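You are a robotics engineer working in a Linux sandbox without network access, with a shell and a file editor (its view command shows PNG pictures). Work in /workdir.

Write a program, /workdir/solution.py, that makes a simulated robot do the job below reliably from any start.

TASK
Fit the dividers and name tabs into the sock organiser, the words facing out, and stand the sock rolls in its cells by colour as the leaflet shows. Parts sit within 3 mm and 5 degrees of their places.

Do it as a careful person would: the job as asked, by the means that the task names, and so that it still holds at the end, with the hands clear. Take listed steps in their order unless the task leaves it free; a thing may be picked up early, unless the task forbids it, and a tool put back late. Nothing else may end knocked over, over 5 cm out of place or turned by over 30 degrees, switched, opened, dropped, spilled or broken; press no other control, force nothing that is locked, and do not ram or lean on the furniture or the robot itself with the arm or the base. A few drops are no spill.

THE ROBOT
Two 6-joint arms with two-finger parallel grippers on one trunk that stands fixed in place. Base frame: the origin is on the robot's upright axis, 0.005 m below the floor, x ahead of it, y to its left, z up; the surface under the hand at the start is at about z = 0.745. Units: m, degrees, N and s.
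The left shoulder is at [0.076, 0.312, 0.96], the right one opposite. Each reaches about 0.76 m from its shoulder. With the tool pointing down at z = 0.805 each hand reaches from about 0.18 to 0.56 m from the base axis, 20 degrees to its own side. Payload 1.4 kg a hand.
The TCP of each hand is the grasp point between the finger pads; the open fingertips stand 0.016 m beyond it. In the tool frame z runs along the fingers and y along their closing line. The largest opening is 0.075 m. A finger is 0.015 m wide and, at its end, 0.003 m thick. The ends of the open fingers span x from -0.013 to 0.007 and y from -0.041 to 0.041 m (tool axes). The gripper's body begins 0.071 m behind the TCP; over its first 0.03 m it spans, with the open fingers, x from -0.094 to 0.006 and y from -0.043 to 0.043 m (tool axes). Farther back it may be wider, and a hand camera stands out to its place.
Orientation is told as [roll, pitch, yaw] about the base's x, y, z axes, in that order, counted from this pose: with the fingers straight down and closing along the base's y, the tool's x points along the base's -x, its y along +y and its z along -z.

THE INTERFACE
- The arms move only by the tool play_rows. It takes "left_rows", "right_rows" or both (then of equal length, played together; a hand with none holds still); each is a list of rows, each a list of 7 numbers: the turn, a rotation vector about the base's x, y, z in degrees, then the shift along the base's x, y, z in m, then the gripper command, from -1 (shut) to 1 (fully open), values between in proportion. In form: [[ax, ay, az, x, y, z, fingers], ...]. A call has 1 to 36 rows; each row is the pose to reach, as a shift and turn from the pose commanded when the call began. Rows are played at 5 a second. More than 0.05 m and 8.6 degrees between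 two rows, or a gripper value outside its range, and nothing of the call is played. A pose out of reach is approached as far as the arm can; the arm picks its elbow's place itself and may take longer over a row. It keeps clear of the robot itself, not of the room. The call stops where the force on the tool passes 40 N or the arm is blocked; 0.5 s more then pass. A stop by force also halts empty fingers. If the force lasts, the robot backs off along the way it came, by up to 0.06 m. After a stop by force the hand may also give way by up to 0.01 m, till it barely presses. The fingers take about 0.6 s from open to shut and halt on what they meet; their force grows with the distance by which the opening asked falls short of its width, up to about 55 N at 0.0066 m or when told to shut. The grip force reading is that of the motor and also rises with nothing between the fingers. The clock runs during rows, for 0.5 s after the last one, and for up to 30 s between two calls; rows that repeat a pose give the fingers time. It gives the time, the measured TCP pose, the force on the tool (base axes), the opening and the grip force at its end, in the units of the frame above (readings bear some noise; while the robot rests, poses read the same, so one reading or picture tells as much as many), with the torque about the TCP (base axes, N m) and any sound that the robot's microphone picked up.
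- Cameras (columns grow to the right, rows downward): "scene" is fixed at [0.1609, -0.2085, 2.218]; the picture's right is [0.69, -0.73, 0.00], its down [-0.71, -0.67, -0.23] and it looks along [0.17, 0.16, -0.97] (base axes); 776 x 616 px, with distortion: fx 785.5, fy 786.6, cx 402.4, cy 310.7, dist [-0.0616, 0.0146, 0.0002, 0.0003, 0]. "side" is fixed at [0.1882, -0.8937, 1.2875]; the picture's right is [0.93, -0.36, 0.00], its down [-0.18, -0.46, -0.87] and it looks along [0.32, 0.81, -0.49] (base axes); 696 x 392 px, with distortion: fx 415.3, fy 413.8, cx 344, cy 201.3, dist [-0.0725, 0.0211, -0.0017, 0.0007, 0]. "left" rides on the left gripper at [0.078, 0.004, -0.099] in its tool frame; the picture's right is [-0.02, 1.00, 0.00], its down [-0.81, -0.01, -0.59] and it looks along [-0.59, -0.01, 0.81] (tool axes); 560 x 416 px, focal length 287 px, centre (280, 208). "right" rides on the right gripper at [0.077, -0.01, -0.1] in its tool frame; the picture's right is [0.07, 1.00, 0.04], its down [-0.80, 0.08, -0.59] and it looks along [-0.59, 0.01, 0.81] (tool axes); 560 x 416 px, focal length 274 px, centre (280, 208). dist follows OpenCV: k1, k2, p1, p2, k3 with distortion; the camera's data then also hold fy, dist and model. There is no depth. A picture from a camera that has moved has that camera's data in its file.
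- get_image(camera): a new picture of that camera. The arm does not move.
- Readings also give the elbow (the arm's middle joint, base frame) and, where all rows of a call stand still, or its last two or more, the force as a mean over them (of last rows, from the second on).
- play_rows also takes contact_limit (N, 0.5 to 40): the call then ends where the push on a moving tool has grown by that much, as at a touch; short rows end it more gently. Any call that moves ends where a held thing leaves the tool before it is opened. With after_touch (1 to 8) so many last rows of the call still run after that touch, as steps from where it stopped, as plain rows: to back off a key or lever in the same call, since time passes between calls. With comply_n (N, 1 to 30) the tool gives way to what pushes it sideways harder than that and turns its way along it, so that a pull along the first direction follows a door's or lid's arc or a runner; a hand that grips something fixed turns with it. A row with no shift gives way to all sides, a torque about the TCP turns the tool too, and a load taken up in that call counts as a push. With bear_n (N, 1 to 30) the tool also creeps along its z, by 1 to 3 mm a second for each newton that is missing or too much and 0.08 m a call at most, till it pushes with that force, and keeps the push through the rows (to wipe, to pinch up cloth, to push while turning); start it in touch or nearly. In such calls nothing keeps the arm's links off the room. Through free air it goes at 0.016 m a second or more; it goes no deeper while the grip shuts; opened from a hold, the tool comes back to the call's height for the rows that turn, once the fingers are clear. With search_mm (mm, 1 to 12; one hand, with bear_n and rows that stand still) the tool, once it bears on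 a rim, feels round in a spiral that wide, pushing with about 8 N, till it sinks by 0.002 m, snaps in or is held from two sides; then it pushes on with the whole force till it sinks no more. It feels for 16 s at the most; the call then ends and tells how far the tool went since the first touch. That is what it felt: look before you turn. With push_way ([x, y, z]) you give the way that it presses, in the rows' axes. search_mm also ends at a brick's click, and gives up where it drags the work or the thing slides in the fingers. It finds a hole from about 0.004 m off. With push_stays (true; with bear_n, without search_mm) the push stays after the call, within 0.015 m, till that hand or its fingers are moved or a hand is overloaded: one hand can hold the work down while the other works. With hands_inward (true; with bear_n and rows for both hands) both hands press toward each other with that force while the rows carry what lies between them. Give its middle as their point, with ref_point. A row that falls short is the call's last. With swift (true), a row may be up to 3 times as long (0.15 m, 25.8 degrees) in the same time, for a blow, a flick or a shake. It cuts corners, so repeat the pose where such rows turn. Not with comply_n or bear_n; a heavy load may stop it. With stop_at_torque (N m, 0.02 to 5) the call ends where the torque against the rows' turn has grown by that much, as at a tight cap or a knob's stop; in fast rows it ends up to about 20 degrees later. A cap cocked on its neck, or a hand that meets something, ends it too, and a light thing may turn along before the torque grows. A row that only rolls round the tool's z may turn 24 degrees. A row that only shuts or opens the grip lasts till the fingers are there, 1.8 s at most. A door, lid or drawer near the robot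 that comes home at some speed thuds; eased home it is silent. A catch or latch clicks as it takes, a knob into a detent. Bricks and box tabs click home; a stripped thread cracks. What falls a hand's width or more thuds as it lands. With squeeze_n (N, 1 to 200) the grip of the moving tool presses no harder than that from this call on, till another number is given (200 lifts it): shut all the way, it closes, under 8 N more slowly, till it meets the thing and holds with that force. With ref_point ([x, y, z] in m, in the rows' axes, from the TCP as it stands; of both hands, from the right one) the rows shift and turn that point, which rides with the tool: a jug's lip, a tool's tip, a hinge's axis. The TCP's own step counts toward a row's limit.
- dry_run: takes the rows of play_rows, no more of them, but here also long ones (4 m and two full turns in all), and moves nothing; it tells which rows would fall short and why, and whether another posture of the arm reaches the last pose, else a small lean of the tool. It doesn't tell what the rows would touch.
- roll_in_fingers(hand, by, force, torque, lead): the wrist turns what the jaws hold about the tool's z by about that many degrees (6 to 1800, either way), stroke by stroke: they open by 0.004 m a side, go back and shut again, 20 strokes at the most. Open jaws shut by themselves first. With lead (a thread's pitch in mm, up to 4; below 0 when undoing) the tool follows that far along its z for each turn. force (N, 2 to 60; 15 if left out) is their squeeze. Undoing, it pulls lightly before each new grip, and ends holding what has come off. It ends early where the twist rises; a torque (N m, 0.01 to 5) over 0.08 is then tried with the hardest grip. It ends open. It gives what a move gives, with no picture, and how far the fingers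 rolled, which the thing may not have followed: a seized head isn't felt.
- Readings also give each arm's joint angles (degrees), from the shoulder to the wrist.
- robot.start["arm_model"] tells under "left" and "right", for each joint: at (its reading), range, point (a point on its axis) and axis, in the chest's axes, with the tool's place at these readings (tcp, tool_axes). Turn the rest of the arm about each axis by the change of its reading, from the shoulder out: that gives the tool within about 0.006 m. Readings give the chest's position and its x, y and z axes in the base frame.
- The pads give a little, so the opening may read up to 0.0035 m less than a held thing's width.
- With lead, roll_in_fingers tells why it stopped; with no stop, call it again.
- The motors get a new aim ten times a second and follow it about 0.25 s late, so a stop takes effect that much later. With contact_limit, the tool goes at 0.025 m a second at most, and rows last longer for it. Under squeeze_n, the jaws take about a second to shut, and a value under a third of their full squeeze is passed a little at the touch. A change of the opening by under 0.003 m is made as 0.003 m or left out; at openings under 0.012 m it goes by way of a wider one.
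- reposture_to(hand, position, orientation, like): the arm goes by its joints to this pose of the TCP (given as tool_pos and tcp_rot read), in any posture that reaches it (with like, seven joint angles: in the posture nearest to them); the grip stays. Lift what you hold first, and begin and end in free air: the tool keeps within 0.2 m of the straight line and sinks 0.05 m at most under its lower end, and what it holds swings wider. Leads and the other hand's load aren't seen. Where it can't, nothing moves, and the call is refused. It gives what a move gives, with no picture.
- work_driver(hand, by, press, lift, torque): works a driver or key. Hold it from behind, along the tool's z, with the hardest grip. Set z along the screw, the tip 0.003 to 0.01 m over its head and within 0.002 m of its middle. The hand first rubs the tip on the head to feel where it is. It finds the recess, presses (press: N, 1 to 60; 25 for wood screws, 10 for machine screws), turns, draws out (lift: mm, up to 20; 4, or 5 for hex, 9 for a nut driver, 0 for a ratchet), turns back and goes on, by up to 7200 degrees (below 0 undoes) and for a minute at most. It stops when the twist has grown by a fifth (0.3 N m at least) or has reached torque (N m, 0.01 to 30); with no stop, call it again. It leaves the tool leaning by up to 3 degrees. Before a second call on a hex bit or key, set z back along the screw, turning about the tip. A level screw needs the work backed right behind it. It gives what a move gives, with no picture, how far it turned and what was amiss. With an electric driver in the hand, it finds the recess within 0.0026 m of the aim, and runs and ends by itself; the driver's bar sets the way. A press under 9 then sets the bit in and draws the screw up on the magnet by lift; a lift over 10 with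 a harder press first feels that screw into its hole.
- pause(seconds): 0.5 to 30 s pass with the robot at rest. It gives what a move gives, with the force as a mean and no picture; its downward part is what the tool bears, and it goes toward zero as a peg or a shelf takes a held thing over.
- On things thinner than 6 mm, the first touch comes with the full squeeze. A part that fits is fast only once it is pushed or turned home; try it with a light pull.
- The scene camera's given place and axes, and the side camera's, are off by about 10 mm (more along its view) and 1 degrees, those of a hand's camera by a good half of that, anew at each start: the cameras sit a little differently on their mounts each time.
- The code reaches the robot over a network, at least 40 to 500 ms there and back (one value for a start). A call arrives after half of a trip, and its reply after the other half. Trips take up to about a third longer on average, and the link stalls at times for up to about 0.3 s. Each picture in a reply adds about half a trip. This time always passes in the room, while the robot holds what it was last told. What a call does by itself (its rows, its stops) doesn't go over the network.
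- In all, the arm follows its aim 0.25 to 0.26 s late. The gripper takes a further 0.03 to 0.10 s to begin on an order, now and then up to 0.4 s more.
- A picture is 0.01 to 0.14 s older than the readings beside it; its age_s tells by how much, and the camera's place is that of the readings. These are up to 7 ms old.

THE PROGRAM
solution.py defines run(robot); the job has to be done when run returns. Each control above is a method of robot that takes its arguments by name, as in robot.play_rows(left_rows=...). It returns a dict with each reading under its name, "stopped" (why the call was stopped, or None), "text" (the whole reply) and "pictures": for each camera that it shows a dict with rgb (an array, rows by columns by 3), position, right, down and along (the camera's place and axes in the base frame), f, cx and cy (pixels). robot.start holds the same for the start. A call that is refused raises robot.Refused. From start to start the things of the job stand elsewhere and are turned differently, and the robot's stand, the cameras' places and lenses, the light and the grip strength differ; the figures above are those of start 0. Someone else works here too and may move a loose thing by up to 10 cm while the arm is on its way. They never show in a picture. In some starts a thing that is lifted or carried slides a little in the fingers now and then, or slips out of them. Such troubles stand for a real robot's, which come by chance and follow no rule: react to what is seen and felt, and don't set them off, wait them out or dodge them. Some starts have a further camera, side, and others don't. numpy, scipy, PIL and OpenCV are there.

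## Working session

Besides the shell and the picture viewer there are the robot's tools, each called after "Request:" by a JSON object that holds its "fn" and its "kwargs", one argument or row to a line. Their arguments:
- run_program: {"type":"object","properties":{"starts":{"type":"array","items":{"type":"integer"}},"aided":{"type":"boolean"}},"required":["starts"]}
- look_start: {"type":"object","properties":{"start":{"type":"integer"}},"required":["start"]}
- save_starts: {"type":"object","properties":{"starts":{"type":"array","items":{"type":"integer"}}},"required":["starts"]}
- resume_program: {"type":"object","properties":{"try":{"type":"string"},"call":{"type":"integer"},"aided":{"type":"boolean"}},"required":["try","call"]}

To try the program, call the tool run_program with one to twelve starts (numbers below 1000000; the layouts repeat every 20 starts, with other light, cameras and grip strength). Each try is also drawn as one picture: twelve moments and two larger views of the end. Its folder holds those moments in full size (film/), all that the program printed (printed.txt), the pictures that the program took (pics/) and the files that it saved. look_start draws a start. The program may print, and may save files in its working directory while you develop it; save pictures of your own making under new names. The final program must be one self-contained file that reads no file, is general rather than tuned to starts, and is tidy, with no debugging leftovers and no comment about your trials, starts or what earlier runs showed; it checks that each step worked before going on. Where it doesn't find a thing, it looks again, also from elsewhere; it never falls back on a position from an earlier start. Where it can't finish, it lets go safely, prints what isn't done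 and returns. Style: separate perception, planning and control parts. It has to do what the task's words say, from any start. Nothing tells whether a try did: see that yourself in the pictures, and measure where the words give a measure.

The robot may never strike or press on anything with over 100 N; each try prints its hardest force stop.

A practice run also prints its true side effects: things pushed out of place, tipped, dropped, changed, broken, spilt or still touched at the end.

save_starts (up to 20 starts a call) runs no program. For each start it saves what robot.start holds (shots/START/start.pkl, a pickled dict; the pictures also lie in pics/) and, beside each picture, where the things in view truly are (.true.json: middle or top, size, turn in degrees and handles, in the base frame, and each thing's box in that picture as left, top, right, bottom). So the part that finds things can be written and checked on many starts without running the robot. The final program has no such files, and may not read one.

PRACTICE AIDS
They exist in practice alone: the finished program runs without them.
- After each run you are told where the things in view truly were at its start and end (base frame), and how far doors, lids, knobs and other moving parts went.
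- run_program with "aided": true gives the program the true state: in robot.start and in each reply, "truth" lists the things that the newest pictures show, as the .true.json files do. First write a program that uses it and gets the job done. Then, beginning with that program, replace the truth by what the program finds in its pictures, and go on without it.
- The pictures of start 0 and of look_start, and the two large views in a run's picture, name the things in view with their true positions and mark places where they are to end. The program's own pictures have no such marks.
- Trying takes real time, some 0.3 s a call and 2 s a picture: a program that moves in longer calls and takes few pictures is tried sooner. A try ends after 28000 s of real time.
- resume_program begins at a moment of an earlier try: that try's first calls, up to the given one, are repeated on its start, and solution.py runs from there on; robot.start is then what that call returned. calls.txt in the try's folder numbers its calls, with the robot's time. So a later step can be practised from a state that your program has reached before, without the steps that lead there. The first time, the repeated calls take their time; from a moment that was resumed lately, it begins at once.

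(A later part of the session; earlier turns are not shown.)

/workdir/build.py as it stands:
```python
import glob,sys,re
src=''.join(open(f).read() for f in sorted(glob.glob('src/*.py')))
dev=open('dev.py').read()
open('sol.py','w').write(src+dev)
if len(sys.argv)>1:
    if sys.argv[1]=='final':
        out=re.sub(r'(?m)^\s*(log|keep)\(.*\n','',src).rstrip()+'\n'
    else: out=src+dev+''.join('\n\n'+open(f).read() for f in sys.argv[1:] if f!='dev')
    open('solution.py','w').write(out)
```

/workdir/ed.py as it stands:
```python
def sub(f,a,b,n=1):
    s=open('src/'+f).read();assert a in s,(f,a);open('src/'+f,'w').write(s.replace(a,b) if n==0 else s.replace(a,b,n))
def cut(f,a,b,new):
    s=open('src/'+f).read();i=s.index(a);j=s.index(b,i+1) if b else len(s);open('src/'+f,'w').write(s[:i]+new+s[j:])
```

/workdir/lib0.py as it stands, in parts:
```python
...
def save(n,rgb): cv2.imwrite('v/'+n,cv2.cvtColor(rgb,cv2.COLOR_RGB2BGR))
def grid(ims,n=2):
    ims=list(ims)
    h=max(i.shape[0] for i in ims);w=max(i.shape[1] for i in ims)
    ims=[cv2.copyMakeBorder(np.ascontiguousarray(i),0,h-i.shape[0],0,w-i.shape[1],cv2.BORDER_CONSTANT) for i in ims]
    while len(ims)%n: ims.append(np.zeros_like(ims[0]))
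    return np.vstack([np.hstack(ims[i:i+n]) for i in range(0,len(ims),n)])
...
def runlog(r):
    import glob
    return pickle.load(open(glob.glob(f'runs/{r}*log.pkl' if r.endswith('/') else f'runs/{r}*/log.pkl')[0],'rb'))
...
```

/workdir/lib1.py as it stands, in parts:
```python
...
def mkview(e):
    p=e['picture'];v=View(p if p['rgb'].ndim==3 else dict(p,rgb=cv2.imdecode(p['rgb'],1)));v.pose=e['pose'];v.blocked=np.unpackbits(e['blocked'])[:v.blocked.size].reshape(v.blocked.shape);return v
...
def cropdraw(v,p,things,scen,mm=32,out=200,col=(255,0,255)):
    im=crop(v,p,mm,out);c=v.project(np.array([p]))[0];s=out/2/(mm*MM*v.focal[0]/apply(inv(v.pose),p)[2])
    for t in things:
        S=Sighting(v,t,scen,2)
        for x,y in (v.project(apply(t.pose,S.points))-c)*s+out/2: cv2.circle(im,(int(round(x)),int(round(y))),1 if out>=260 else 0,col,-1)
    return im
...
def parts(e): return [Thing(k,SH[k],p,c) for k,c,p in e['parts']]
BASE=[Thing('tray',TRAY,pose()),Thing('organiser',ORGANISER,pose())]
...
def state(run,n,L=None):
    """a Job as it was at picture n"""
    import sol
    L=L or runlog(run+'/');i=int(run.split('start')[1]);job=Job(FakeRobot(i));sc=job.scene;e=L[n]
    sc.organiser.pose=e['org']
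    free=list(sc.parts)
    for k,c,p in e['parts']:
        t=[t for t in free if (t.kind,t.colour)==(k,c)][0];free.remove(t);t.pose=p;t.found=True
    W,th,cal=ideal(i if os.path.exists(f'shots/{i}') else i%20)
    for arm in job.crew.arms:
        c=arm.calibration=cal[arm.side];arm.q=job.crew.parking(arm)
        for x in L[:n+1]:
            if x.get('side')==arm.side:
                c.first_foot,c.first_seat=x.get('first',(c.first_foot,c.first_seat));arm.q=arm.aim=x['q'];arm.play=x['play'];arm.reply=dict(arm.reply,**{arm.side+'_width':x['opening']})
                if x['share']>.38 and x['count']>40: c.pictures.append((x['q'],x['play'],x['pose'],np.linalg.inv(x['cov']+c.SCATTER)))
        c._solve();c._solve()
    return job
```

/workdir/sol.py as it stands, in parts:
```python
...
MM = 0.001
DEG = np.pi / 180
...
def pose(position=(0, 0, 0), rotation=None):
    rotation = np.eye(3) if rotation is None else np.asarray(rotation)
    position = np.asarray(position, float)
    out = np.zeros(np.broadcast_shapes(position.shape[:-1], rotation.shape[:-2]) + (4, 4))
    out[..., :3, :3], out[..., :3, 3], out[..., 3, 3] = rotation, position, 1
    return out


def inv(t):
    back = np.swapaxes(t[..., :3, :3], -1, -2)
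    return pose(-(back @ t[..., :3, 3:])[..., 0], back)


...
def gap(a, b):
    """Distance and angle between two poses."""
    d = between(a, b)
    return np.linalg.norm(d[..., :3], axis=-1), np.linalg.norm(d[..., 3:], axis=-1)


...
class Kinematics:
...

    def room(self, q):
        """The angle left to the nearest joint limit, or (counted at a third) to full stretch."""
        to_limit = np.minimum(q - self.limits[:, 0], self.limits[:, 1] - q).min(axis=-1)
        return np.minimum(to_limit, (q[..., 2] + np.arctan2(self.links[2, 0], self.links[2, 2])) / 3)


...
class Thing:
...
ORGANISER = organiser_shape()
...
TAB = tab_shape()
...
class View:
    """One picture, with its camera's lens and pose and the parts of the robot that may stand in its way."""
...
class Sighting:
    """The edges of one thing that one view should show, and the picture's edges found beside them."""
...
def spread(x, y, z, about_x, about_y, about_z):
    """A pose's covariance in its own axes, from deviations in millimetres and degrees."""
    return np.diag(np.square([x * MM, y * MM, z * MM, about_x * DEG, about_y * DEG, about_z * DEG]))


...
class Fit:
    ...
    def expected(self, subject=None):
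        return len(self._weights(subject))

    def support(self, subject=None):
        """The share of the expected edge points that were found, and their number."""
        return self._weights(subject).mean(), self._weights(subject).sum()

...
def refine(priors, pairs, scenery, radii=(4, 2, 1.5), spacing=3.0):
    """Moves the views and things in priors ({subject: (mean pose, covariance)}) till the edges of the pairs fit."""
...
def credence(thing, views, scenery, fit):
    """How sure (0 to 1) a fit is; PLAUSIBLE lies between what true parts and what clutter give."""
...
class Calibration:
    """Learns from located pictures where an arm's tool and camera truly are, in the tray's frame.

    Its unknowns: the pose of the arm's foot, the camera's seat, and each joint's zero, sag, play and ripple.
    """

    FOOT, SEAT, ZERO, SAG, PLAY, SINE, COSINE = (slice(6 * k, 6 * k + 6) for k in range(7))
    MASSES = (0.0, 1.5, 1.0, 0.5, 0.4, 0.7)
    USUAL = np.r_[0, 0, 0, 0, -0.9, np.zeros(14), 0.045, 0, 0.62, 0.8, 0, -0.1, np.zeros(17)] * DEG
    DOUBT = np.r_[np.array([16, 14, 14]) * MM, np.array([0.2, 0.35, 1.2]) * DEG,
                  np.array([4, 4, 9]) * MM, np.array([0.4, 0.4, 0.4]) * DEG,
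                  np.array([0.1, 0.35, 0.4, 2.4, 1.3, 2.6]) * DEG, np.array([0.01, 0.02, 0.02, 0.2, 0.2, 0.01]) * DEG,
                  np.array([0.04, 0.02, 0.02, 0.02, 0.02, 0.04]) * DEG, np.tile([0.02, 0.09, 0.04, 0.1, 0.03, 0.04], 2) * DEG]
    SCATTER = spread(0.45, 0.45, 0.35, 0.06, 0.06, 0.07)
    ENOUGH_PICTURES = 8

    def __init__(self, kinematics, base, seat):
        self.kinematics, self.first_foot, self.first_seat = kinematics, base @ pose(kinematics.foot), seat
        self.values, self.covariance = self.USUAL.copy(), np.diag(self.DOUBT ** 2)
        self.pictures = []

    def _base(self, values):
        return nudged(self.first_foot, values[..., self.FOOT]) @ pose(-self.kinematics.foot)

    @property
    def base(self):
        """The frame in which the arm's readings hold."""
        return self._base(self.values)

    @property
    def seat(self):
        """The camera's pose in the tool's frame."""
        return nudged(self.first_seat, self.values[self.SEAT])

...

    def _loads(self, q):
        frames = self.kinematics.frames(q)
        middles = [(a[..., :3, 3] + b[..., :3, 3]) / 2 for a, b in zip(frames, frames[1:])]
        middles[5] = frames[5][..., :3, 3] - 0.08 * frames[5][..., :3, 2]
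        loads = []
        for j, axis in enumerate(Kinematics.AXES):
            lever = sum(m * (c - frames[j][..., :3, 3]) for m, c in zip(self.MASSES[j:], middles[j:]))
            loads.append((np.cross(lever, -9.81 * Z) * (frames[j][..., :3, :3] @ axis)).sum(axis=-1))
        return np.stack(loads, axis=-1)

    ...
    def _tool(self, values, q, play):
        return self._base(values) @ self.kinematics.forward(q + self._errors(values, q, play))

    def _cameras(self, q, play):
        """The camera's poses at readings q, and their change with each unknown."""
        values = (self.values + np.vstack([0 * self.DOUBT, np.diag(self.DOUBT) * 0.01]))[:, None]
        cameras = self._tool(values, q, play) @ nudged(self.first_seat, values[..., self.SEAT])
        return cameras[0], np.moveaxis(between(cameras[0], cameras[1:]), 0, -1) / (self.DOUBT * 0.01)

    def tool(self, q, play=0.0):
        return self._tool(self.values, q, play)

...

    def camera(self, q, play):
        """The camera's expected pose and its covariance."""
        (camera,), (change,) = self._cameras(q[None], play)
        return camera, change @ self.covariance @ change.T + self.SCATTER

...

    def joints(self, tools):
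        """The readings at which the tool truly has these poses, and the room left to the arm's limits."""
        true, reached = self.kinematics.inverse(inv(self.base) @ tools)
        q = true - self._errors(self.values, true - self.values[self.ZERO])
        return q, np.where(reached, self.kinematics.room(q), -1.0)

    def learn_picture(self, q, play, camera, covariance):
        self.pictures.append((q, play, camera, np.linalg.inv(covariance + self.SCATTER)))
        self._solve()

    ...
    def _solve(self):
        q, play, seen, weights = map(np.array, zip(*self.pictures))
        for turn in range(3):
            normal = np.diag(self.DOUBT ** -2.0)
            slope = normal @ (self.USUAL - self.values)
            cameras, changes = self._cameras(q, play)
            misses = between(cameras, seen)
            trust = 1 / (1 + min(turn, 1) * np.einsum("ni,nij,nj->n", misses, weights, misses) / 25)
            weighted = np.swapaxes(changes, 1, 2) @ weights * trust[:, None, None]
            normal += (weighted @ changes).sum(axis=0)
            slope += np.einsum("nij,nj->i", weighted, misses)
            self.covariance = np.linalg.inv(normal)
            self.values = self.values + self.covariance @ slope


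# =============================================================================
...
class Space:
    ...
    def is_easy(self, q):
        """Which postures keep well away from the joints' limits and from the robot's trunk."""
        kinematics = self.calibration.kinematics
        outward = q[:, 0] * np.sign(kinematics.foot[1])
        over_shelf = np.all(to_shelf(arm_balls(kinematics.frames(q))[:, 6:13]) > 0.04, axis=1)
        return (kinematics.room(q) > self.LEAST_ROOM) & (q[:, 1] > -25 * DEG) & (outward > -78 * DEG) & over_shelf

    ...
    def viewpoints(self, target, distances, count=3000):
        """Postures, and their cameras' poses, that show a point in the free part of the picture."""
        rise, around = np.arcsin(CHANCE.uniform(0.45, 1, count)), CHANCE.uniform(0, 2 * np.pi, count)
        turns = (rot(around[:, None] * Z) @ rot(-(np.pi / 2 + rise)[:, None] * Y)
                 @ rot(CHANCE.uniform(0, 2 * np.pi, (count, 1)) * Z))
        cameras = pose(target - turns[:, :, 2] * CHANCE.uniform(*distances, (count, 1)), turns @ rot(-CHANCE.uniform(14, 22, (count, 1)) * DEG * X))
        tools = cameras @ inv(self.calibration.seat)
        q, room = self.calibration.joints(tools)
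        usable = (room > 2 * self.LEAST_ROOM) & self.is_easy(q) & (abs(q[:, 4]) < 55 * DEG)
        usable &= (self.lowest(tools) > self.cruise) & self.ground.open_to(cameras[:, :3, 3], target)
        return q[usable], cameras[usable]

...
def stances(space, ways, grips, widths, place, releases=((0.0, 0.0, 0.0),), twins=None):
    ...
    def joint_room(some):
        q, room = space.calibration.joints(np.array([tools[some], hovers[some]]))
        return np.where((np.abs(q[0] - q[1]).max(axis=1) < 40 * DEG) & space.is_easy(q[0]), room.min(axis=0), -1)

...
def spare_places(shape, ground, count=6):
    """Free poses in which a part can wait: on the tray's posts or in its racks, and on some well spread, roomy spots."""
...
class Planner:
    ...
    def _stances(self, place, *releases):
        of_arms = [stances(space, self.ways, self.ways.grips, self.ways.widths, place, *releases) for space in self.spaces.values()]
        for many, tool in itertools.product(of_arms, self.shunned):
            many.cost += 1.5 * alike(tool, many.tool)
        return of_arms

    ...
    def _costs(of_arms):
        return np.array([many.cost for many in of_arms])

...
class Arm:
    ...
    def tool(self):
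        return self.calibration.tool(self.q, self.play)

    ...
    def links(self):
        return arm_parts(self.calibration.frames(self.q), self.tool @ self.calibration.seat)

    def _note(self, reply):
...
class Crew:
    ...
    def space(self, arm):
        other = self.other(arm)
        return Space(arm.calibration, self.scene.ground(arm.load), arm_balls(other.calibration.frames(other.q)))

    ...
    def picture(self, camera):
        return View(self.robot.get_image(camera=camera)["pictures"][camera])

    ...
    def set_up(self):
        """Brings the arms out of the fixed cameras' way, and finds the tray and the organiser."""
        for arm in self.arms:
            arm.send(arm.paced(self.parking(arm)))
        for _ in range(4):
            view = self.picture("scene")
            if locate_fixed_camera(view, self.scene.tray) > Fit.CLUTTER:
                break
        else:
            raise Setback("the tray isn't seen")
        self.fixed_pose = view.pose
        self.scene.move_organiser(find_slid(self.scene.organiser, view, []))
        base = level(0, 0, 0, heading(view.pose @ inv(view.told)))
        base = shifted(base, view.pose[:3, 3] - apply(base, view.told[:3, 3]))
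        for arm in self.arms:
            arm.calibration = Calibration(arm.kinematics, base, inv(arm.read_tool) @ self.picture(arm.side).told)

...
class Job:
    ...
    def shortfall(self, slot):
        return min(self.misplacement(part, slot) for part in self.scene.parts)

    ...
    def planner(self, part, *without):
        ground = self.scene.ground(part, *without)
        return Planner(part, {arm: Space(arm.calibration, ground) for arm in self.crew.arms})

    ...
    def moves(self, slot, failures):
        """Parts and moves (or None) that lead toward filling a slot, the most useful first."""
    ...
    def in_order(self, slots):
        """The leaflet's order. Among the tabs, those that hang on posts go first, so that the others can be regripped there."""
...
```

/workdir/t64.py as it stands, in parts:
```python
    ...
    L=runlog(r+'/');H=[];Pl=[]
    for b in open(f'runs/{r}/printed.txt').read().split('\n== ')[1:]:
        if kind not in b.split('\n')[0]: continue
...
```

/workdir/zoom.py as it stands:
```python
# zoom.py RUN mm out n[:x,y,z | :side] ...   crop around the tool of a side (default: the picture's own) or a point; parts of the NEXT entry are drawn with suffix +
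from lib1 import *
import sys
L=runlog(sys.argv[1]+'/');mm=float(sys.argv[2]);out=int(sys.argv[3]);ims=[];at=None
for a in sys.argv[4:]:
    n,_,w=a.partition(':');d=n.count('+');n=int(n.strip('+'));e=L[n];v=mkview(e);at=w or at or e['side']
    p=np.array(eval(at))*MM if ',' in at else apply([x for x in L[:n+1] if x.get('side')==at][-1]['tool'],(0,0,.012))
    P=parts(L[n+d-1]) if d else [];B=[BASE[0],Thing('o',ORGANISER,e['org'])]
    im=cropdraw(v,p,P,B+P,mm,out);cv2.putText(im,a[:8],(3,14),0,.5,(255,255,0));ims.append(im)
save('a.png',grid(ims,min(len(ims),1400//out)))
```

```bash
cd /workdir && cat > t77.py <<'E'
from lib1 import *
import sys,re
ims=[]
for r in sys.argv[1:]:
    L=runlog(r+'/');n=0;cnt=0
    for line in open(f'runs/{r}/printed.txt'):
        m=re.match(r'\s+look (\d+)',line)
        if m: n=int(m[1])
        m=re.match(r'!! gone (.*) \[(.*)\]',line)
        if m and cnt<9:
            cnt+=1;p=np.array(m[2].split(),float)*MM;P=parts(L[n]);B=[BASE[0],Thing('o',ORGANISER,L[n]['org'])];t=min(P,key=lambda t:np.linalg.norm(t.pose[:3,3]-p))
            k=n;ks=[]
            while 'side' in L[k] and n-k<12:
                v=mkview(L[k])
                if gap(v.pose,t.pose)[0]<.32 and len(Sighting(v,t,B+P))>20: ks.append((len(Sighting(v,t,B+P)),k,v))
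                k-=1
            if not ks: continue
            _,k,v=max(ks,key=lambda x:x[0]);lk=Thing('',t.shape,t.pose);o=[x for x in B+P if x is not t];f=refine({lk:(t.pose,spread(1,1,1,1,1,1))},[(v,lk)],o)
            print(r[9:],m[1],(p/MM).round(),[(x[1],round(L[x[1]]['share'],2)) for x in ks],f.expected(),round(f.support()[0],2),round(credence(lk,[v],o,f),2))
            im=cropdraw(v,p,[t],B+P,t.shape.radius/MM*1.3+10,230);cv2.putText(im,f'{r[9:]} {k} {m[1][:9]}',(3,14),0,.5,(255,255,0));ims.append(im)
save('a.png',grid(ims,7))
E
python3 t77.py 020_start120 020_start142 020_start148 020_start158 020_start149 020_start150
```

```text
120 white sock roll [208. 288.  27.] [(195, np.float64(0.75))] 116 0.16 0.28
158 short divider [  -0. -165.   26.] [(52, np.float64(0.49)), (49, np.float64(0.37))] 294 0.35 0.35
158 white sock roll [-34.   2.  39.] [(244, np.float64(0.57))] 153 0.39 0.36
149 short divider [ 0.  0. 30.] [(203, np.float64(0.34))] 117 0.35 0.35
149 long divider [ 0. 34. 30.] [(203, np.float64(0.34))] 275 0.31 0.31
149 red sock roll [111. 169.  31.] [(203, np.float64(0.34))] 127 0.22 0.35
149 pink sock roll [ 42. 161.  30.] [(233, np.float64(0.57)), (231, np.float64(0.2))] 71 0.27 0.33
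149 long divider [ 2. 29. 51.] [(390, np.float64(0.52)), (389, np.float64(0.52)), (388, np.float64(0.59))] 369 0.18 0.18
149 long divider [ -29. -107.   30.] [(432, np.float64(0.55)), (431, np.float64(0.49)), (430, np.float64(0.56))] 152 0.23 0.23
150 short divider [-1.  1. 30.] [(256, np.float64(0.36))] 117 0.36 0.36
150 short divider [68. -1. 30.] [(256, np.float64(0.36))] 219 0.37 0.37
150 long divider [-1. 33. 30.] [(256, np.float64(0.36))] 175 0.34 0.34
150 teal sock roll [103. -74.  39.] [(310, np.float64(0.56)), (309, np.float64(0.61)), (308, np.float64(0.61)), (307, np.float64(0.52)), (306, np.float64(0.58)), (305, np.float64(0.6))] 161 0.31 0.31
150 short divider [ 0.  2. 43.] [(557, np.float64(0.7))] 139 0.27 0.27
150 short divider [-12. -29.  84.] [(568, np.float64(0.6))] 209 0.33 0.33
150 short divider [-37. -12.  88.] [(580, np.float64(0.64)), (579, np.float64(0.66)), (578, np.float64(0.62)), (577, np.float64(0.68)), (576, np.float64(0.65)), (573, np.float64(0.7)), (571, np.float64(0.65)), (570, np.float64(0.63))] 291 0.2 0.2
```

View /workdir/v/a.png

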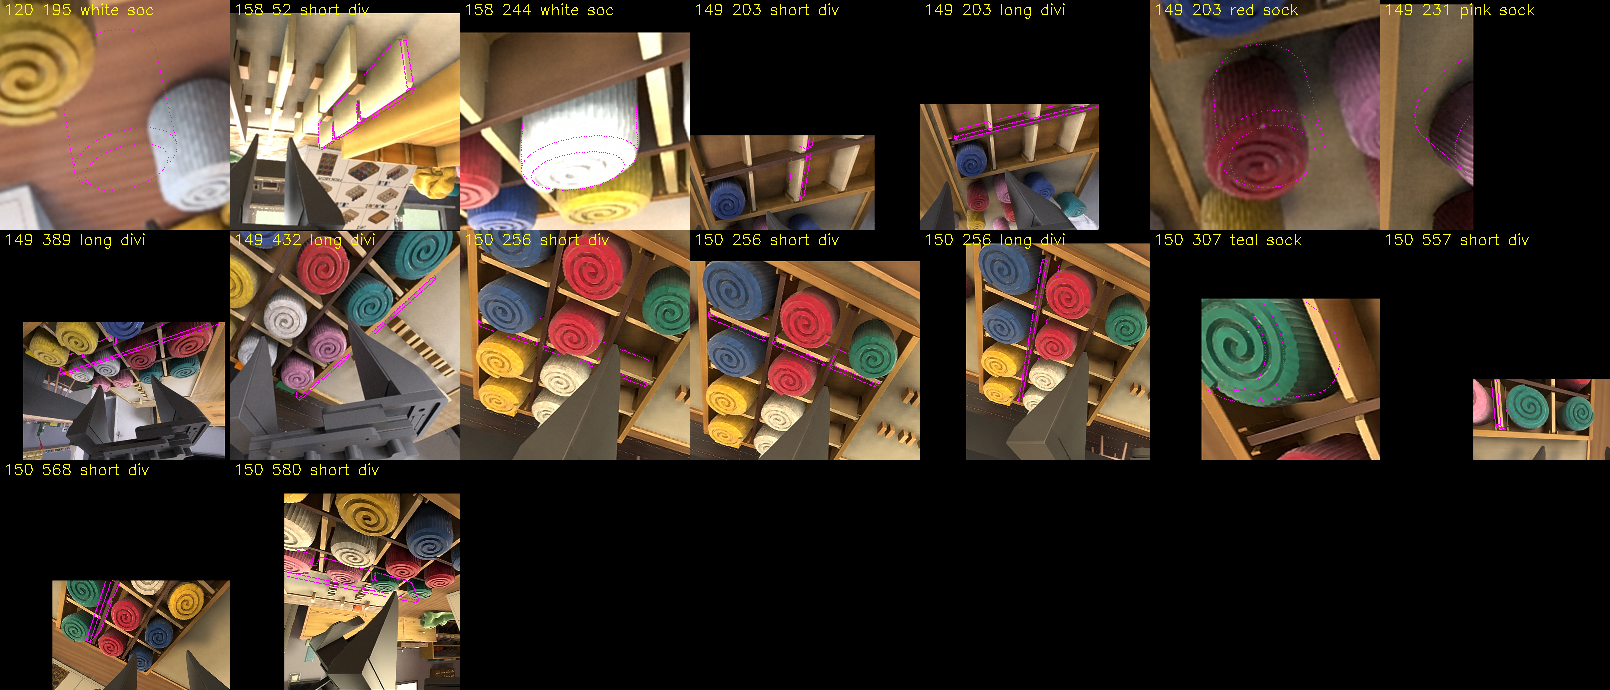

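```bash
cd /workdir && cat > t78.py <<'E'
from lib1 import *
import sys,re
ims=[]
for r in sys.argv[1:]:
    L=runlog(r+'/');n=0;cnt=0;tr=[]
    for line in open(f'runs/{r}/printed.txt'):
        m=re.match(r'\s+look (\d+)',line)
        if m: n=int(m[1]);tr=[]
        if 'track' in line: tr.append(' '.join(line.split()[2:]).replace('[ ','['))
        m=re.match(r'Setback: the (.*) (has shifted|is no longer)',line)
        if m and cnt<4 and 'tray' not in m[1]:
            cnt+=1;P=parts(L[n]);B=[BASE[0],Thing('o',ORGANISER,L[n]['org'])];t=min([t for t in P if str(t)==m[1]],key=lambda t:gap(t.pose,L[n]['tool'])[0]);v=mkview(L[n])
            print(r[9:],n,m[1],m[2][:3],round(L[n]['share'],2),(t.pose[:3,3]/MM).round(),' | '.join(tr))
            im=cropdraw(v,t.pose[:3,3],[t],B+P,t.shape.radius/MM*1.3+15,260);cv2.putText(im,f'{r[9:]} {n}',(3,14),0,.5,(255,255,0));ims.append(im)
save('a.png',grid(ims,6))
E
python3 t78.py 020_start120 020_start142 020_start148 020_start158 020_start149 020_start150
```

```text
120 178 blue sock roll has 0.0 [242. 169.  27.] 0.6 0.44 [0.4 56.07] [0.59 0.53 0.12 0.04 0.02 0.02] | 1.2 0.68 [0.55 59.14] [-6.7 -0.07 -1.16 -0.24 2.51 1.08]
142 161 blue sock roll has 0.6 [106.  68.  39.] 2.3 0.63 [0.52 99.05] [-6.83 -0.33 -0.06 0.09 -0.17 0.11] | 1.7 0.66 [0.56 106.06] [-7.49 -0.2 -0.38 0.81 0.18 1.39]
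142 218 white sock roll has 0.0 [204. 321.  21.] 2.3 0.64 [0.58 106.24] [0.84 -4.46 0.24 0.43 0.16 -0.09] | 2.3 0.67 [0.62 111.35] [-0.68 -5.78 1.34 -0.55 0.66 -5.04]
158 57 short divider is  0.46 [  -0. -249.   22.] 1.1 0.42 [0.42 104.75] [-0.05 -0.11 0.05 -0.02 0.14 0.09] | 0.7 0.42 [0.42 105.94] [-0.93 -0.17 0.2 0.07 0.5 0.14]
149 98 orange name tab has 0.52 [  85. -390.   18.] 1.5 0.45 [0.5 43.4] [1.07 5.61 0.17 -0.07 0.05 0.31] | 2.5 0.61 [0.66 57.46] [0.67 7.18 0.03 0.46 -3.06 -0.2 ]
149 100 orange name tab has 0.66 [  86. -383.   18.] 2.6 0.56 [0.61 61.82] [-0.83 -6.56 -0.77 -0.01 -0.14 -0.15] | 2.5 0.61 [0.66 65.26] [-0.79 -6.59 -1.22 -0.52 -0.66 -0.06]
149 117 green name tab has 0.68 [ -48. -402.    8.] -1.7 0.22 [0.22 35.71] [4.19 -0.62 0.22 -0.26 -0.19 -0.35] | 3.9 0.76 [0.76 101.27] [9.07 28.49 -1.1 1.08 -0.47 0.18]
149 239 blue sock roll has 0.66 [112.  68.  39.] 2.6 0.59 [0.58 84.28] [-2.62 0.85 -0.68 -0.02 -0.22 -0.03] | 2.8 0.74 [0.7 96.54] [-8.65 -0.09 -0.88 -1.71 3.78 2.5 ]
150 677 teal sock roll has 0.34 [106. -64.  39.] 2.1 0.62 [0.55 106.19] [8.52 -2.27 -0.07 -0.18 0.13 0.09] | 1.2 0.63 [0.59 109.54] [8.83 -2.33 -0.57 -0.84 0.21 2.06]
150 678 teal sock roll has 0.49 [115. -67.  39.] 0.8 0.63 [0.49 32.12] [-4.52 1.12 -0.02 -0.29 -0.05 -0.06] | 2.2 0.78 [0.74 46.79] [-10.05 3.27 -0.64 0.07 0.12 -4.96]
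150 679 teal sock roll has 0.38 [105. -63.  38.] 1.9 0.61 [0.53 107.52] [7.21 -1.92 0.51 -0.2 0.41 0.06] | 1.1 0.64 [0.58 114.22] [7.02 -2.52 0.82 -1.97 1.54 -0.8 ]
150 681 teal sock roll has 0.57 [112. -65.  39.] 3.1 0.67 [0.61 85.23] [-6.62 0.5 0.17 0.06 -0.24 -0.01] | 2.2 0.68 [0.64 88.84] [-6.35 1.12 0.38 1.51 -1.1 4.21]
```

View /workdir/v/a.png

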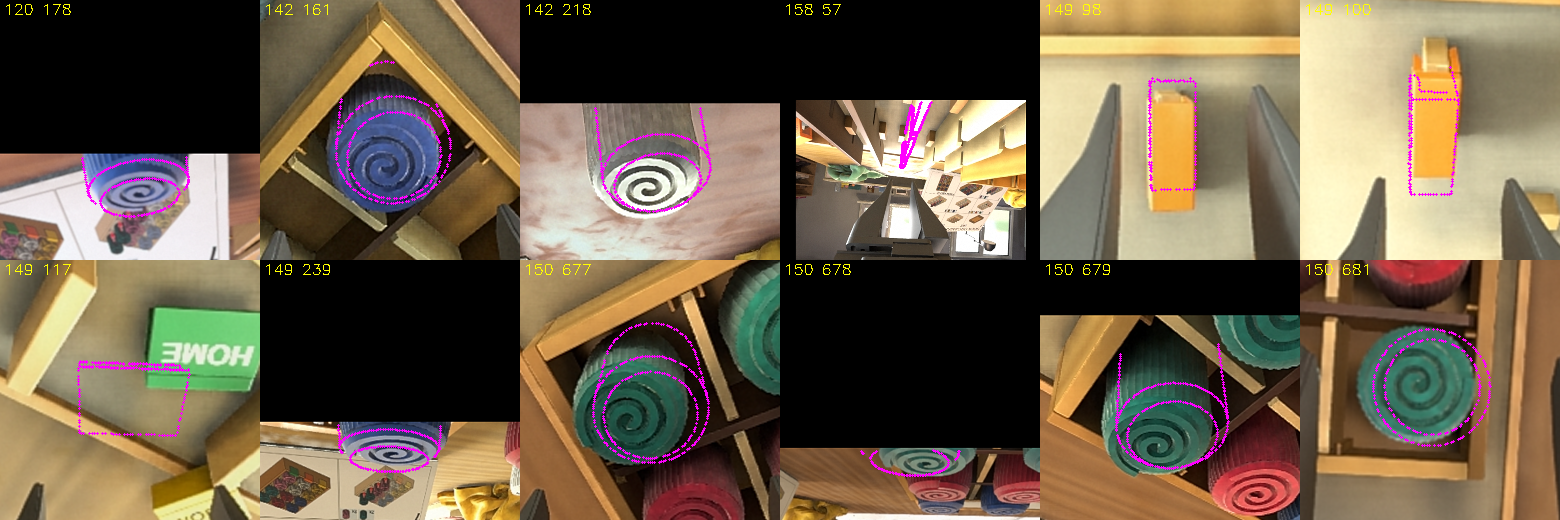

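```bash
cd /workdir && cp -r src v/src_020 && cat ed.py && cat > e11.py <<'E'
from ed import *
sub('g_calib','''    Its unknowns: the pose of the arm's foot, the camera's seat, and each joint's zero, sag, play and ripple.
''','''    Its unknowns: the pose of the arm's foot, the camera's seat, and each joint's zero, sag, play and ripple.
    doubt is about how far off the hand's place may still be, and bias how far the joints' errors move it.
''')
sub('g_calib','''    ENOUGH_PICTURES = 8
''','''    TYPICAL = np.radians([0, 30, 10, -45, 0, 0])
    ENOUGH_PICTURES = 8
''')
sub('g_calib','''        self.pictures = []

''','''        self.pictures = []
        self._sum_up()

''')
cut('g_calib','''    @property
    def doubt(self):''','''    def _loads(self, q):''','''    def _sum_up(self):
        self.doubt = np.sqrt(np.diag(self._covariances(self.TYPICAL[None], 0.0)[0])[:3].max())
        unmoved = self.values * np.r_[0, 0, 0, 1, 1, 0, np.ones(len(self.values) - 6)]
        self.bias = gap(*(self._tool(values, self.TYPICAL, 0.0) for values in (unmoved, 0 * unmoved)))[0]

    def stray(self, q):
        """How much farther off the hand's place may be near full stretch, where the readings of a biased arm grow unreliable."""
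        return np.maximum(self.bias + self.doubt / 2 - 0.02 * self.kinematics.bend(q), 0)

    def _stray_covariance(self, q):
        return np.diag(np.repeat([(0.5 * self.stray(q)) ** 2, 0], 3))

''')
cut('g_calib','''    def camera(self, q, play):''','''    def joints(self, tools):''','''    def _covariances(self, q, play):
        changes = self._cameras(q, play)[1]
        return changes @ self.covariance @ np.swapaxes(changes, 1, 2) + self.SCATTER

    def camera(self, q, play):
        """The camera's expected pose and its covariance."""
        return self.tool(q, play) @ self.seat, self._covariances(q[None], play)[0] + self._stray_covariance(q)

    def worth(self, q):
        """How much a picture from each of these postures would teach."""
        return np.linalg.slogdet(self._covariances(q, 0.0))[1]

''')
sub('g_calib','np.linalg.inv(covariance + self.SCATTER)))','np.linalg.inv(covariance + self.SCATTER + self._stray_covariance(q))))')
sub('g_calib','''            self.values = self.values + self.covariance @ slope
''','''            self.values = self.values + self.covariance @ slope
        self._sum_up()
''')
sub('b_kin','''    def room(self, q):''','''    def bend(self, q):
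        """The elbow's angle from full stretch."""
        return q[..., 2] + np.arctan2(self.links[2, 0], self.links[2, 2])

    def room(self, q):''')
sub('b_kin','(q[..., 2] + np.arctan2(self.links[2, 0], self.links[2, 2])) / 3)','self.bend(q) / 3)')
sub('h_space','''        usable = (room > 2 * self.LEAST_ROOM) & self.is_easy(q) & (abs(q[:, 4]) < 55 * DEG)''','''        usable = (room > 2 * self.LEAST_ROOM) & self.is_easy(q) & (abs(q[:, 4]) < 55 * DEG) & (self.calibration.stray(q) < MM)''')
sub('i_plan','''        return np.where((np.abs(q[0] - q[1])''','''        costs[some] += space.calibration.stray(q).max(axis=0) / (2 * MM)
        return np.where((np.abs(q[0] - q[1])''')
sub('k_arm','_note(','note(',0)
sub('k_arm','''    def note(self, reply):
''','''    def note(self, reply):
        """Takes in the readings of a reply; the tool's pose refines the coarsely told joint angles."""
''')
sub('l_crew','''        return View(self.robot.get_image(camera=camera)["pictures"][camera])''','''        reply = self.robot.get_image(camera=camera)
        for arm in self.arms:
            arm.note(reply)
        return View(reply["pictures"][camera])''')
sub('l_crew','''            arm.calibration = Calibration(arm.kinematics, base, inv(arm.read_tool) @ self.picture(arm.side).told)''','''            camera = self.picture(arm.side).told
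            arm.calibration = Calibration(arm.kinematics, base, inv(arm.read_tool) @ camera)''')
E
python3 e11.py && python3 build.py && sed -i "s/np.linalg.inv(x\['cov'\]+c.SCATTER)/np.linalg.inv(x['cov']+c.SCATTER)/" lib1.py && cat > t50.py <<'E'
from lib1 import *
import sys
job=state(sys.argv[1],int(sys.argv[2]));print([(round(a.calibration.bias/MM,1),round(a.calibration.doubt/MM,1)) for a in job.crew.arms])
for s in job.in_order(job.slots[int(sys.argv[3]):int(sys.argv[4])]):
    for _ in range(4):
        if job.shortfall(s)<.7: break
        t0=time.time();part,m=next(((p,m) for p,m in job.moves(s,[]) if m),(None,None))
        if not m: break
        c=m.arm.calibration;q=c.joints(np.array([m.take.tool,m.take.hover,m.leave.tool,m.leave.hover]))[0];print('     ',round(time.time()-t0),'elbow',(q[:,2]/DEG).round(),'stray',(c.stray(q)/MM).round(1),'roll',(q[::2,5]/DEG).round())
        part.pose=m.place
E
python3 t50.py 020_start150 151 5 20 | cut -c1-170; grep -n "orange" runs/020_start150/printed.txt | head -5 | cut -c1-150
```

```text
def sub(f,a,b,n=1):
    s=open('src/'+f).read();assert a in s,(f,a);open('src/'+f,'w').write(s.replace(a,b) if n==0 else s.replace(a,b,n))
def cut(f,a,b,new):
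    s=open('src/'+f).read();i=s.index(a);j=s.index(b,i+1) if b else len(s);open('src/'+f,'w').write(s[:i]+new+s[j:])
plan yellow name tab 1.32 floor 1.59 right hand [   0. -390.   18.] [-136.   67.   44.] costs [0.47 0.45] open [34.6 34.6] tilt [30. 30.] drop 0
1 0.0146 0.012021099997018267
plan orange name tab 8.12 floor 4.43 right hand [  85. -390.   18.] [ -85. -390.   17.] costs [0.42 0.24] open [56. 56.] tilt [15. 15.] drop 0
6 0.036000000000000004 0.02683078690229997
plan orange name tab 1.24 floor 1.57 right hand [ -85. -390.   17.] [-136.    0.   44.] costs [0.37 0.42] open [34.6 34.6] tilt [9. 9.] drop 0
1 0.0146 0.012423209315042868
plan green name tab 6.43 floor 1.62 right hand [-133. -412.   10.] [ -85. -390.   17.] costs [0.32 0.87] open [56. 56.] tilt [38. 34.] drop 6
6 0.036000000000000004 0.006535002297958448
plan green name tab 1.19 floor 1.58 right hand [ -85. -390.   17.] [-136.  -67.   44.] costs [0.36 0.39] open [34.6 34.6] tilt [0. 0.] drop 0
1 0.0146 0.013399999999999999
103:   tints orange:19/0.87 yellow:41/0.67 green:125/0.45
500:== orange name tab before the middle column t 756.0 177.25 cpu 192
501:plan orange name tab inf floor 1.2 left hand [  71. -489.    9.] [-136.    0.   44.] costs [inf inf] open [36. 36.] tilt [  1. 179.] drop 0
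513:   tints orange:20/0.87 yellow:41/0.67 green:125/0.45
514:== orange name tab before the middle column t 790.9 177.1 cpu 206Traceback (most recent call last):
  File "/workdir/e11.py", line 2, in <module>
    sub('g_calib','''    Its unknowns: the pose of the arm's foot, the camera's seat, and each joint's zero, sag, play and ripple.
    ~~~^^^^^^^^^^^^^^^^^^^^^^^^^^^^^^^^^^^^^^^^^^^^^^^^^^^^^^^^^^^^^^^^^^^^^^^^^^^^^^^^^^^^^^^^^^^^^^^^^^^^^^^^^^^^^^^^^^^^^^^^^^^
    ''','''    Its unknowns: the pose of the arm's foot, the camera's seat, and each joint's zero, sag, play and ripple.
    ^^^^^^^^^^^^^^^^^^^^^^^^^^^^^^^^^^^^^^^^^^^^^^^^^^^^^^^^^^^^^^^^^^^^^^^^^^^^^^^^^^^^^^^^^^^^^^^^^^^^^^^^^^^^^^^^^^^^
        doubt is about how far off the hand's place may still be, and bias how far the joints' errors move it.
        ^^^^^^^^^^^^^^^^^^^^^^^^^^^^^^^^^^^^^^^^^^^^^^^^^^^^^^^^^^^^^^^^^^^^^^^^^^^^^^^^^^^^^^^^^^^^^^^^^^^^^^
    ''')
    ^^^^
  File "/workdir/ed.py", line 2, in sub
    s=open('src/'+f).read();assert a in s,(f,a);open('src/'+f,'w').write(s.replace(a,b) if n==0 else s.replace(a,b,n))
      ~~~~^^^^^^^^^^
FileNotFoundError: [Errno 2] No such file or directory: 'src/g_calib'
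```

```bash
cd /workdir && sed -i "s#'src/'+f#'src/'+f.removesuffix('.py')+'.py'#g" ed.py && python3 e11.py && python3 build.py; cat > t50.py <<'E'
from lib1 import *
import sys
job=state(sys.argv[1],int(sys.argv[2]));print([(round(a.calibration.bias/MM,1),round(a.calibration.doubt/MM,1)) for a in job.crew.arms])
for s in job.in_order(job.slots[int(sys.argv[3]):int(sys.argv[4])]):
    for _ in range(4):
        if job.shortfall(s)<.7: break
        t0=time.time();part,m=next(((p,m) for p,m in job.moves(s,[]) if m),(None,None))
        if not m: break
        c=m.arm.calibration;q=c.joints(np.array([m.take.tool,m.take.hover,m.leave.tool,m.leave.hover]))[0];print('     ',round(time.time()-t0),'elbow',(q[:,2]/DEG).round(),'stray',(c.stray(q)/MM).round(1),'roll',(q[::2,5]/DEG).round())
        part.pose=m.place
E
python3 t50.py 020_start150 151 5 20 | sed 's/ sock roll//;s/floor [^ ]* //;s/  */ /g' | cut -c1-170
```

```text
[(np.float64(21.9), np.float64(0.5)), (np.float64(11.5), np.float64(0.5))]
plan blue 1.81 left hand [-102. 296. 31.] [100. 67. 39.] costs [0.11 0.24] open [70. 70.] tilt [1. 0.] drop 0
 1 elbow [ 46. 37. -4. -13.] stray [0. 0. 0. 0.1] roll [ 42. 105.]
plan blue 1.71 left hand [ 49. 266. 30.] [34. 67. 39.] costs [0.12 0.13] open [70. 70.] tilt [1. 0.] drop 0
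 1 elbow [13. 5. 0. -9.] stray [0. 0. 0. 0.] roll [-51. 31.]
plan yellow 1.69 left hand [-57. 360. 31.] [-34. 67. 39.] costs [0.11 0.11] open [70. 70.] tilt [1. 0.] drop 0
 1 elbow [33. 25. 18. 9.] stray [0. 0. 0. 0.] roll [-70. 26.]
plan yellow 1.7 left hand [-44. 192. 28.] [-100. 67. 39.] costs [0.11 0.13] open [70. 70.] tilt [2. 0.] drop 0
 1 elbow [38. 29. 34. 25.] stray [0. 0. 0. 0.] roll [66. 32.]
plan red 1.86 left hand [ 57. 334. 31.] [100. 0. 39.] costs [0.18 0.37] open [70. 64.] tilt [29. 29.] drop 0
 1 elbow [ 17. 12. -4. -11.] stray [0. 0. 0. 0.] roll [ 82. -97.]
plan red 1.73 left hand [113. 166. 30.] [34. 0. 39.] costs [0.14 0.57] open [70. 59.] tilt [18. 20.] drop 0
 1 elbow [ 9. 1. -1. -10.] stray [0. 0. 0. 0.] roll [ -2. -100.]
plan white 1.69 left hand [-22. 261. 31.] [-34. 0. 39.] costs [0.11 0.12] open [70. 70.] tilt [1. 0.] drop 0
 1 elbow [35. 26. 17. 9.] stray [0. 0. 0. 0.] roll [-78. -84.]
plan white 2.49 left hand [202. 464. 25.] [-100. 0. 39.] costs [0.26 0.65] open [70. 59.] tilt [39. 39.] drop 0
 1 elbow [ -5. -12. 62. 53.] stray [0. 0. 0. 0.] roll [ -7. -13.]
plan teal 2.0 left hand [-97. 145. 31.] [100. -67. 39.] costs [0.22 0.6 ] open [70. 59.] tilt [36. 34.] drop 0
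 1 elbow [58. 49. 6. -1.] stray [0. 0. 0. 0.] roll [-86. -14.]
plan teal 1.95 left hand [-126. 383. 32.] [ 34. -67. 39.] costs [0.16 0.33] open [70. 64.] tilt [19. 20.] drop 0
 1 elbow [51. 41. 2. -7.] stray [0. 0. 0. 0.] roll [ 71. -10.]
plan pink 1.7 left hand [ 29. 168. 30.] [-34. -67. 39.] costs [0.11 0.13] open [70. 70.] tilt [1. 0.] drop 0
 1 elbow [24. 17. 4. -5.] stray [0. 0. 0. 0.] roll [ 81. -87.]
plan pink 1.82 left hand [123. 268. 31.] [-100. -67. 39.] costs [0.13 0.23] open [70. 70.] tilt [0. 0.] drop 0
 1 elbow [ -3. -12. 17. 8.] stray [0. 0. 0. 0.] roll [ 98. -89.]
```

```bash
cd /workdir && sed -n 494,500p runs/020_start150/printed.txt | grep "look" | cut -c1-40; cat > t79.py <<'E'
from lib1 import *
import sys
L=runlog('020_start150/');n=[k for k,e in enumerate(L) if any(c=='orange' for _,c,_ in e['parts'])];n=[k for k in n if k<=152][-1];print(n)
job=state('020_start150',n,L);t=[p for p in job.scene.parts if p.colour=='orange'][0];print(t.pose.round(3));pl=job.planner(t);w=pl.ways
c=pl._costs(pl.takes)+pl.weakness;print(np.isfinite(c).sum(1))
for g in np.argsort(c[1])[:40:4]: print(round(c[1,g],2),w.widths[g],w.grips[g][:3,2].round(2),w.grips[g][:3,0].round(2),(w.grips[g][:3,3]/MM).round(),(job.crew.arms[1].calibration.joints(pl.takes[1].tool[g])[0]/DEG).round())
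for p in spare_places(TAB,pl.ground):
    l=pl._costs(pl._stances(p,w.releases[:None if p[2,2]>.9 else 1]));x=(l+c).min()
    if np.isfinite(x) or p[2,2]>.9: print((p[:3,3]/MM).round(),p[2,:3].round(1),round(x,1),end=' | ')
E
python3 t79.py; python3 zoom.py 020_start150 45 300 151:71,-489,9 152 153
```

```text
      look 148 right 0.59 339 [  0.56 11
      look 149 left 0.69 429 [  0.73 243
149
[[-0.87  0.49  0.01  0.07]
 [ 0.49  0.87  0.02 -0.49]
 [-0.    0.02 -1.    0.01]
 [ 0.    0.    0.    1.  ]]
[  0 231]
0.41 0.036000000000000004 [0.   0.26 0.97] [ 0.    0.97 -0.26] [ 0. -0. -6.] [-21.  54. -10. -47.  17. -95.]
0.44 0.036000000000000004 [0.   0.26 0.97] [ 0.    0.97 -0.26] [ 0. -0. -8.] [-21.  54. -10. -47.  17. -95.]
0.46 0.036000000000000004 [ 0. -0.  1.] [ 0. -1. -0.] [ 0. -2. -7.] [ -5.  57. -22. -38.   2.  70.]
0.47 0.036000000000000004 [0.   0.5  0.87] [ 0.   -0.87  0.5 ] [ 0. -4. -5.] [-16.  52. -10. -49.  32.  79.]
0.48 0.036000000000000004 [0.   0.26 0.97] [ 0.    0.97 -0.26] [ 0. -2. -6.] [-21.  54. -10. -47.  17. -95.]
0.49 0.036000000000000004 [0. 0. 1.] [ 0.  1. -0.] [ 0. -1. -7.] [ -16.   53.  -13.  -43.    2. -100.]
0.5 0.036000000000000004 [0.   0.26 0.97] [ 0.   -0.97  0.26] [  0.  -3. -10.] [-11.  53. -14. -44.  17.  75.]
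0.51 0.036000000000000004 [0.   0.26 0.97] [ 0.   -0.97  0.26] [ 0. -5. -6.] [-11.  53. -14. -45.  17.  75.]
0.53 0.036000000000000004 [ 0. -0.  1.] [ 0. -1. -0.] [  0.  -2. -11.] [ -5.  57. -22. -38.   2.  70.]
0.53 0.036000000000000004 [0.   0.5  0.87] [ 0.   -0.87  0.5 ] [ 0. -6. -7.] [-16.  52. -10. -48.  32.  80.]
[ -85. -390.   17.] [0. 0. 1.] inf | [ -85. -390.   17.] [0. 0. 1.] inf | [   0. -390.   17.] [0. 0. 1.] inf | [   0. -390.   17.] [0. 0. 1.] inf | [  85. -390.   17.] [0. 0. 1.] inf | [  85. -390.   17.] [0. 0. 1.] inf | 
```

View /workdir/v/a.png

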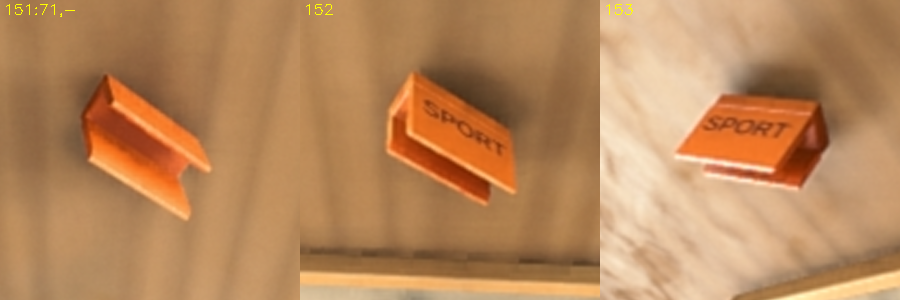

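```bash
cd /workdir && sed -n 1,59p src/d_models.py | grep -n -i -A6 "tab"
```

```text
5:TABLE = -6 * MM
6-PITCH = 67.0
7-ROW_GAPS = (-PITCH, 0.0, PITCH)
8-COLUMN_GAPS = (-PITCH / 2, PITCH / 2)
9-RACKS = (-165, -207, -249, -291, -333)
10-POSTS = ((-85, -390), (0, -390), (85, -390))
11-
--
42:def tab_shape():
43-    """A clip along x whose longer leg, with the word, is on the side of -y."""
44-    def leg(side, end):
45-        outline = [(4.5, 8.3), (7.3, 8.3), (7.3, end), (6.8, end), (4.5, end + 3)]
46-        return prism([(side * y, z) for y, z in outline], 0, (-18, 18))
47-
48-    return Shape([block((-18, 18), (-7.3, 7.3), (8.3, 14)), leg(-1, -14), leg(1, -6)])
--
55:TAB = tab_shape()
56-ROLL = Drum(25, 62, 20, 53)
57-
58-
59-def covers(thing, point, margin=0.0):
```

```bash
cd /workdir && grep -H "!! slipped" runs/*/printed.txt | cut -c6-110
```

```text
(no output)
```

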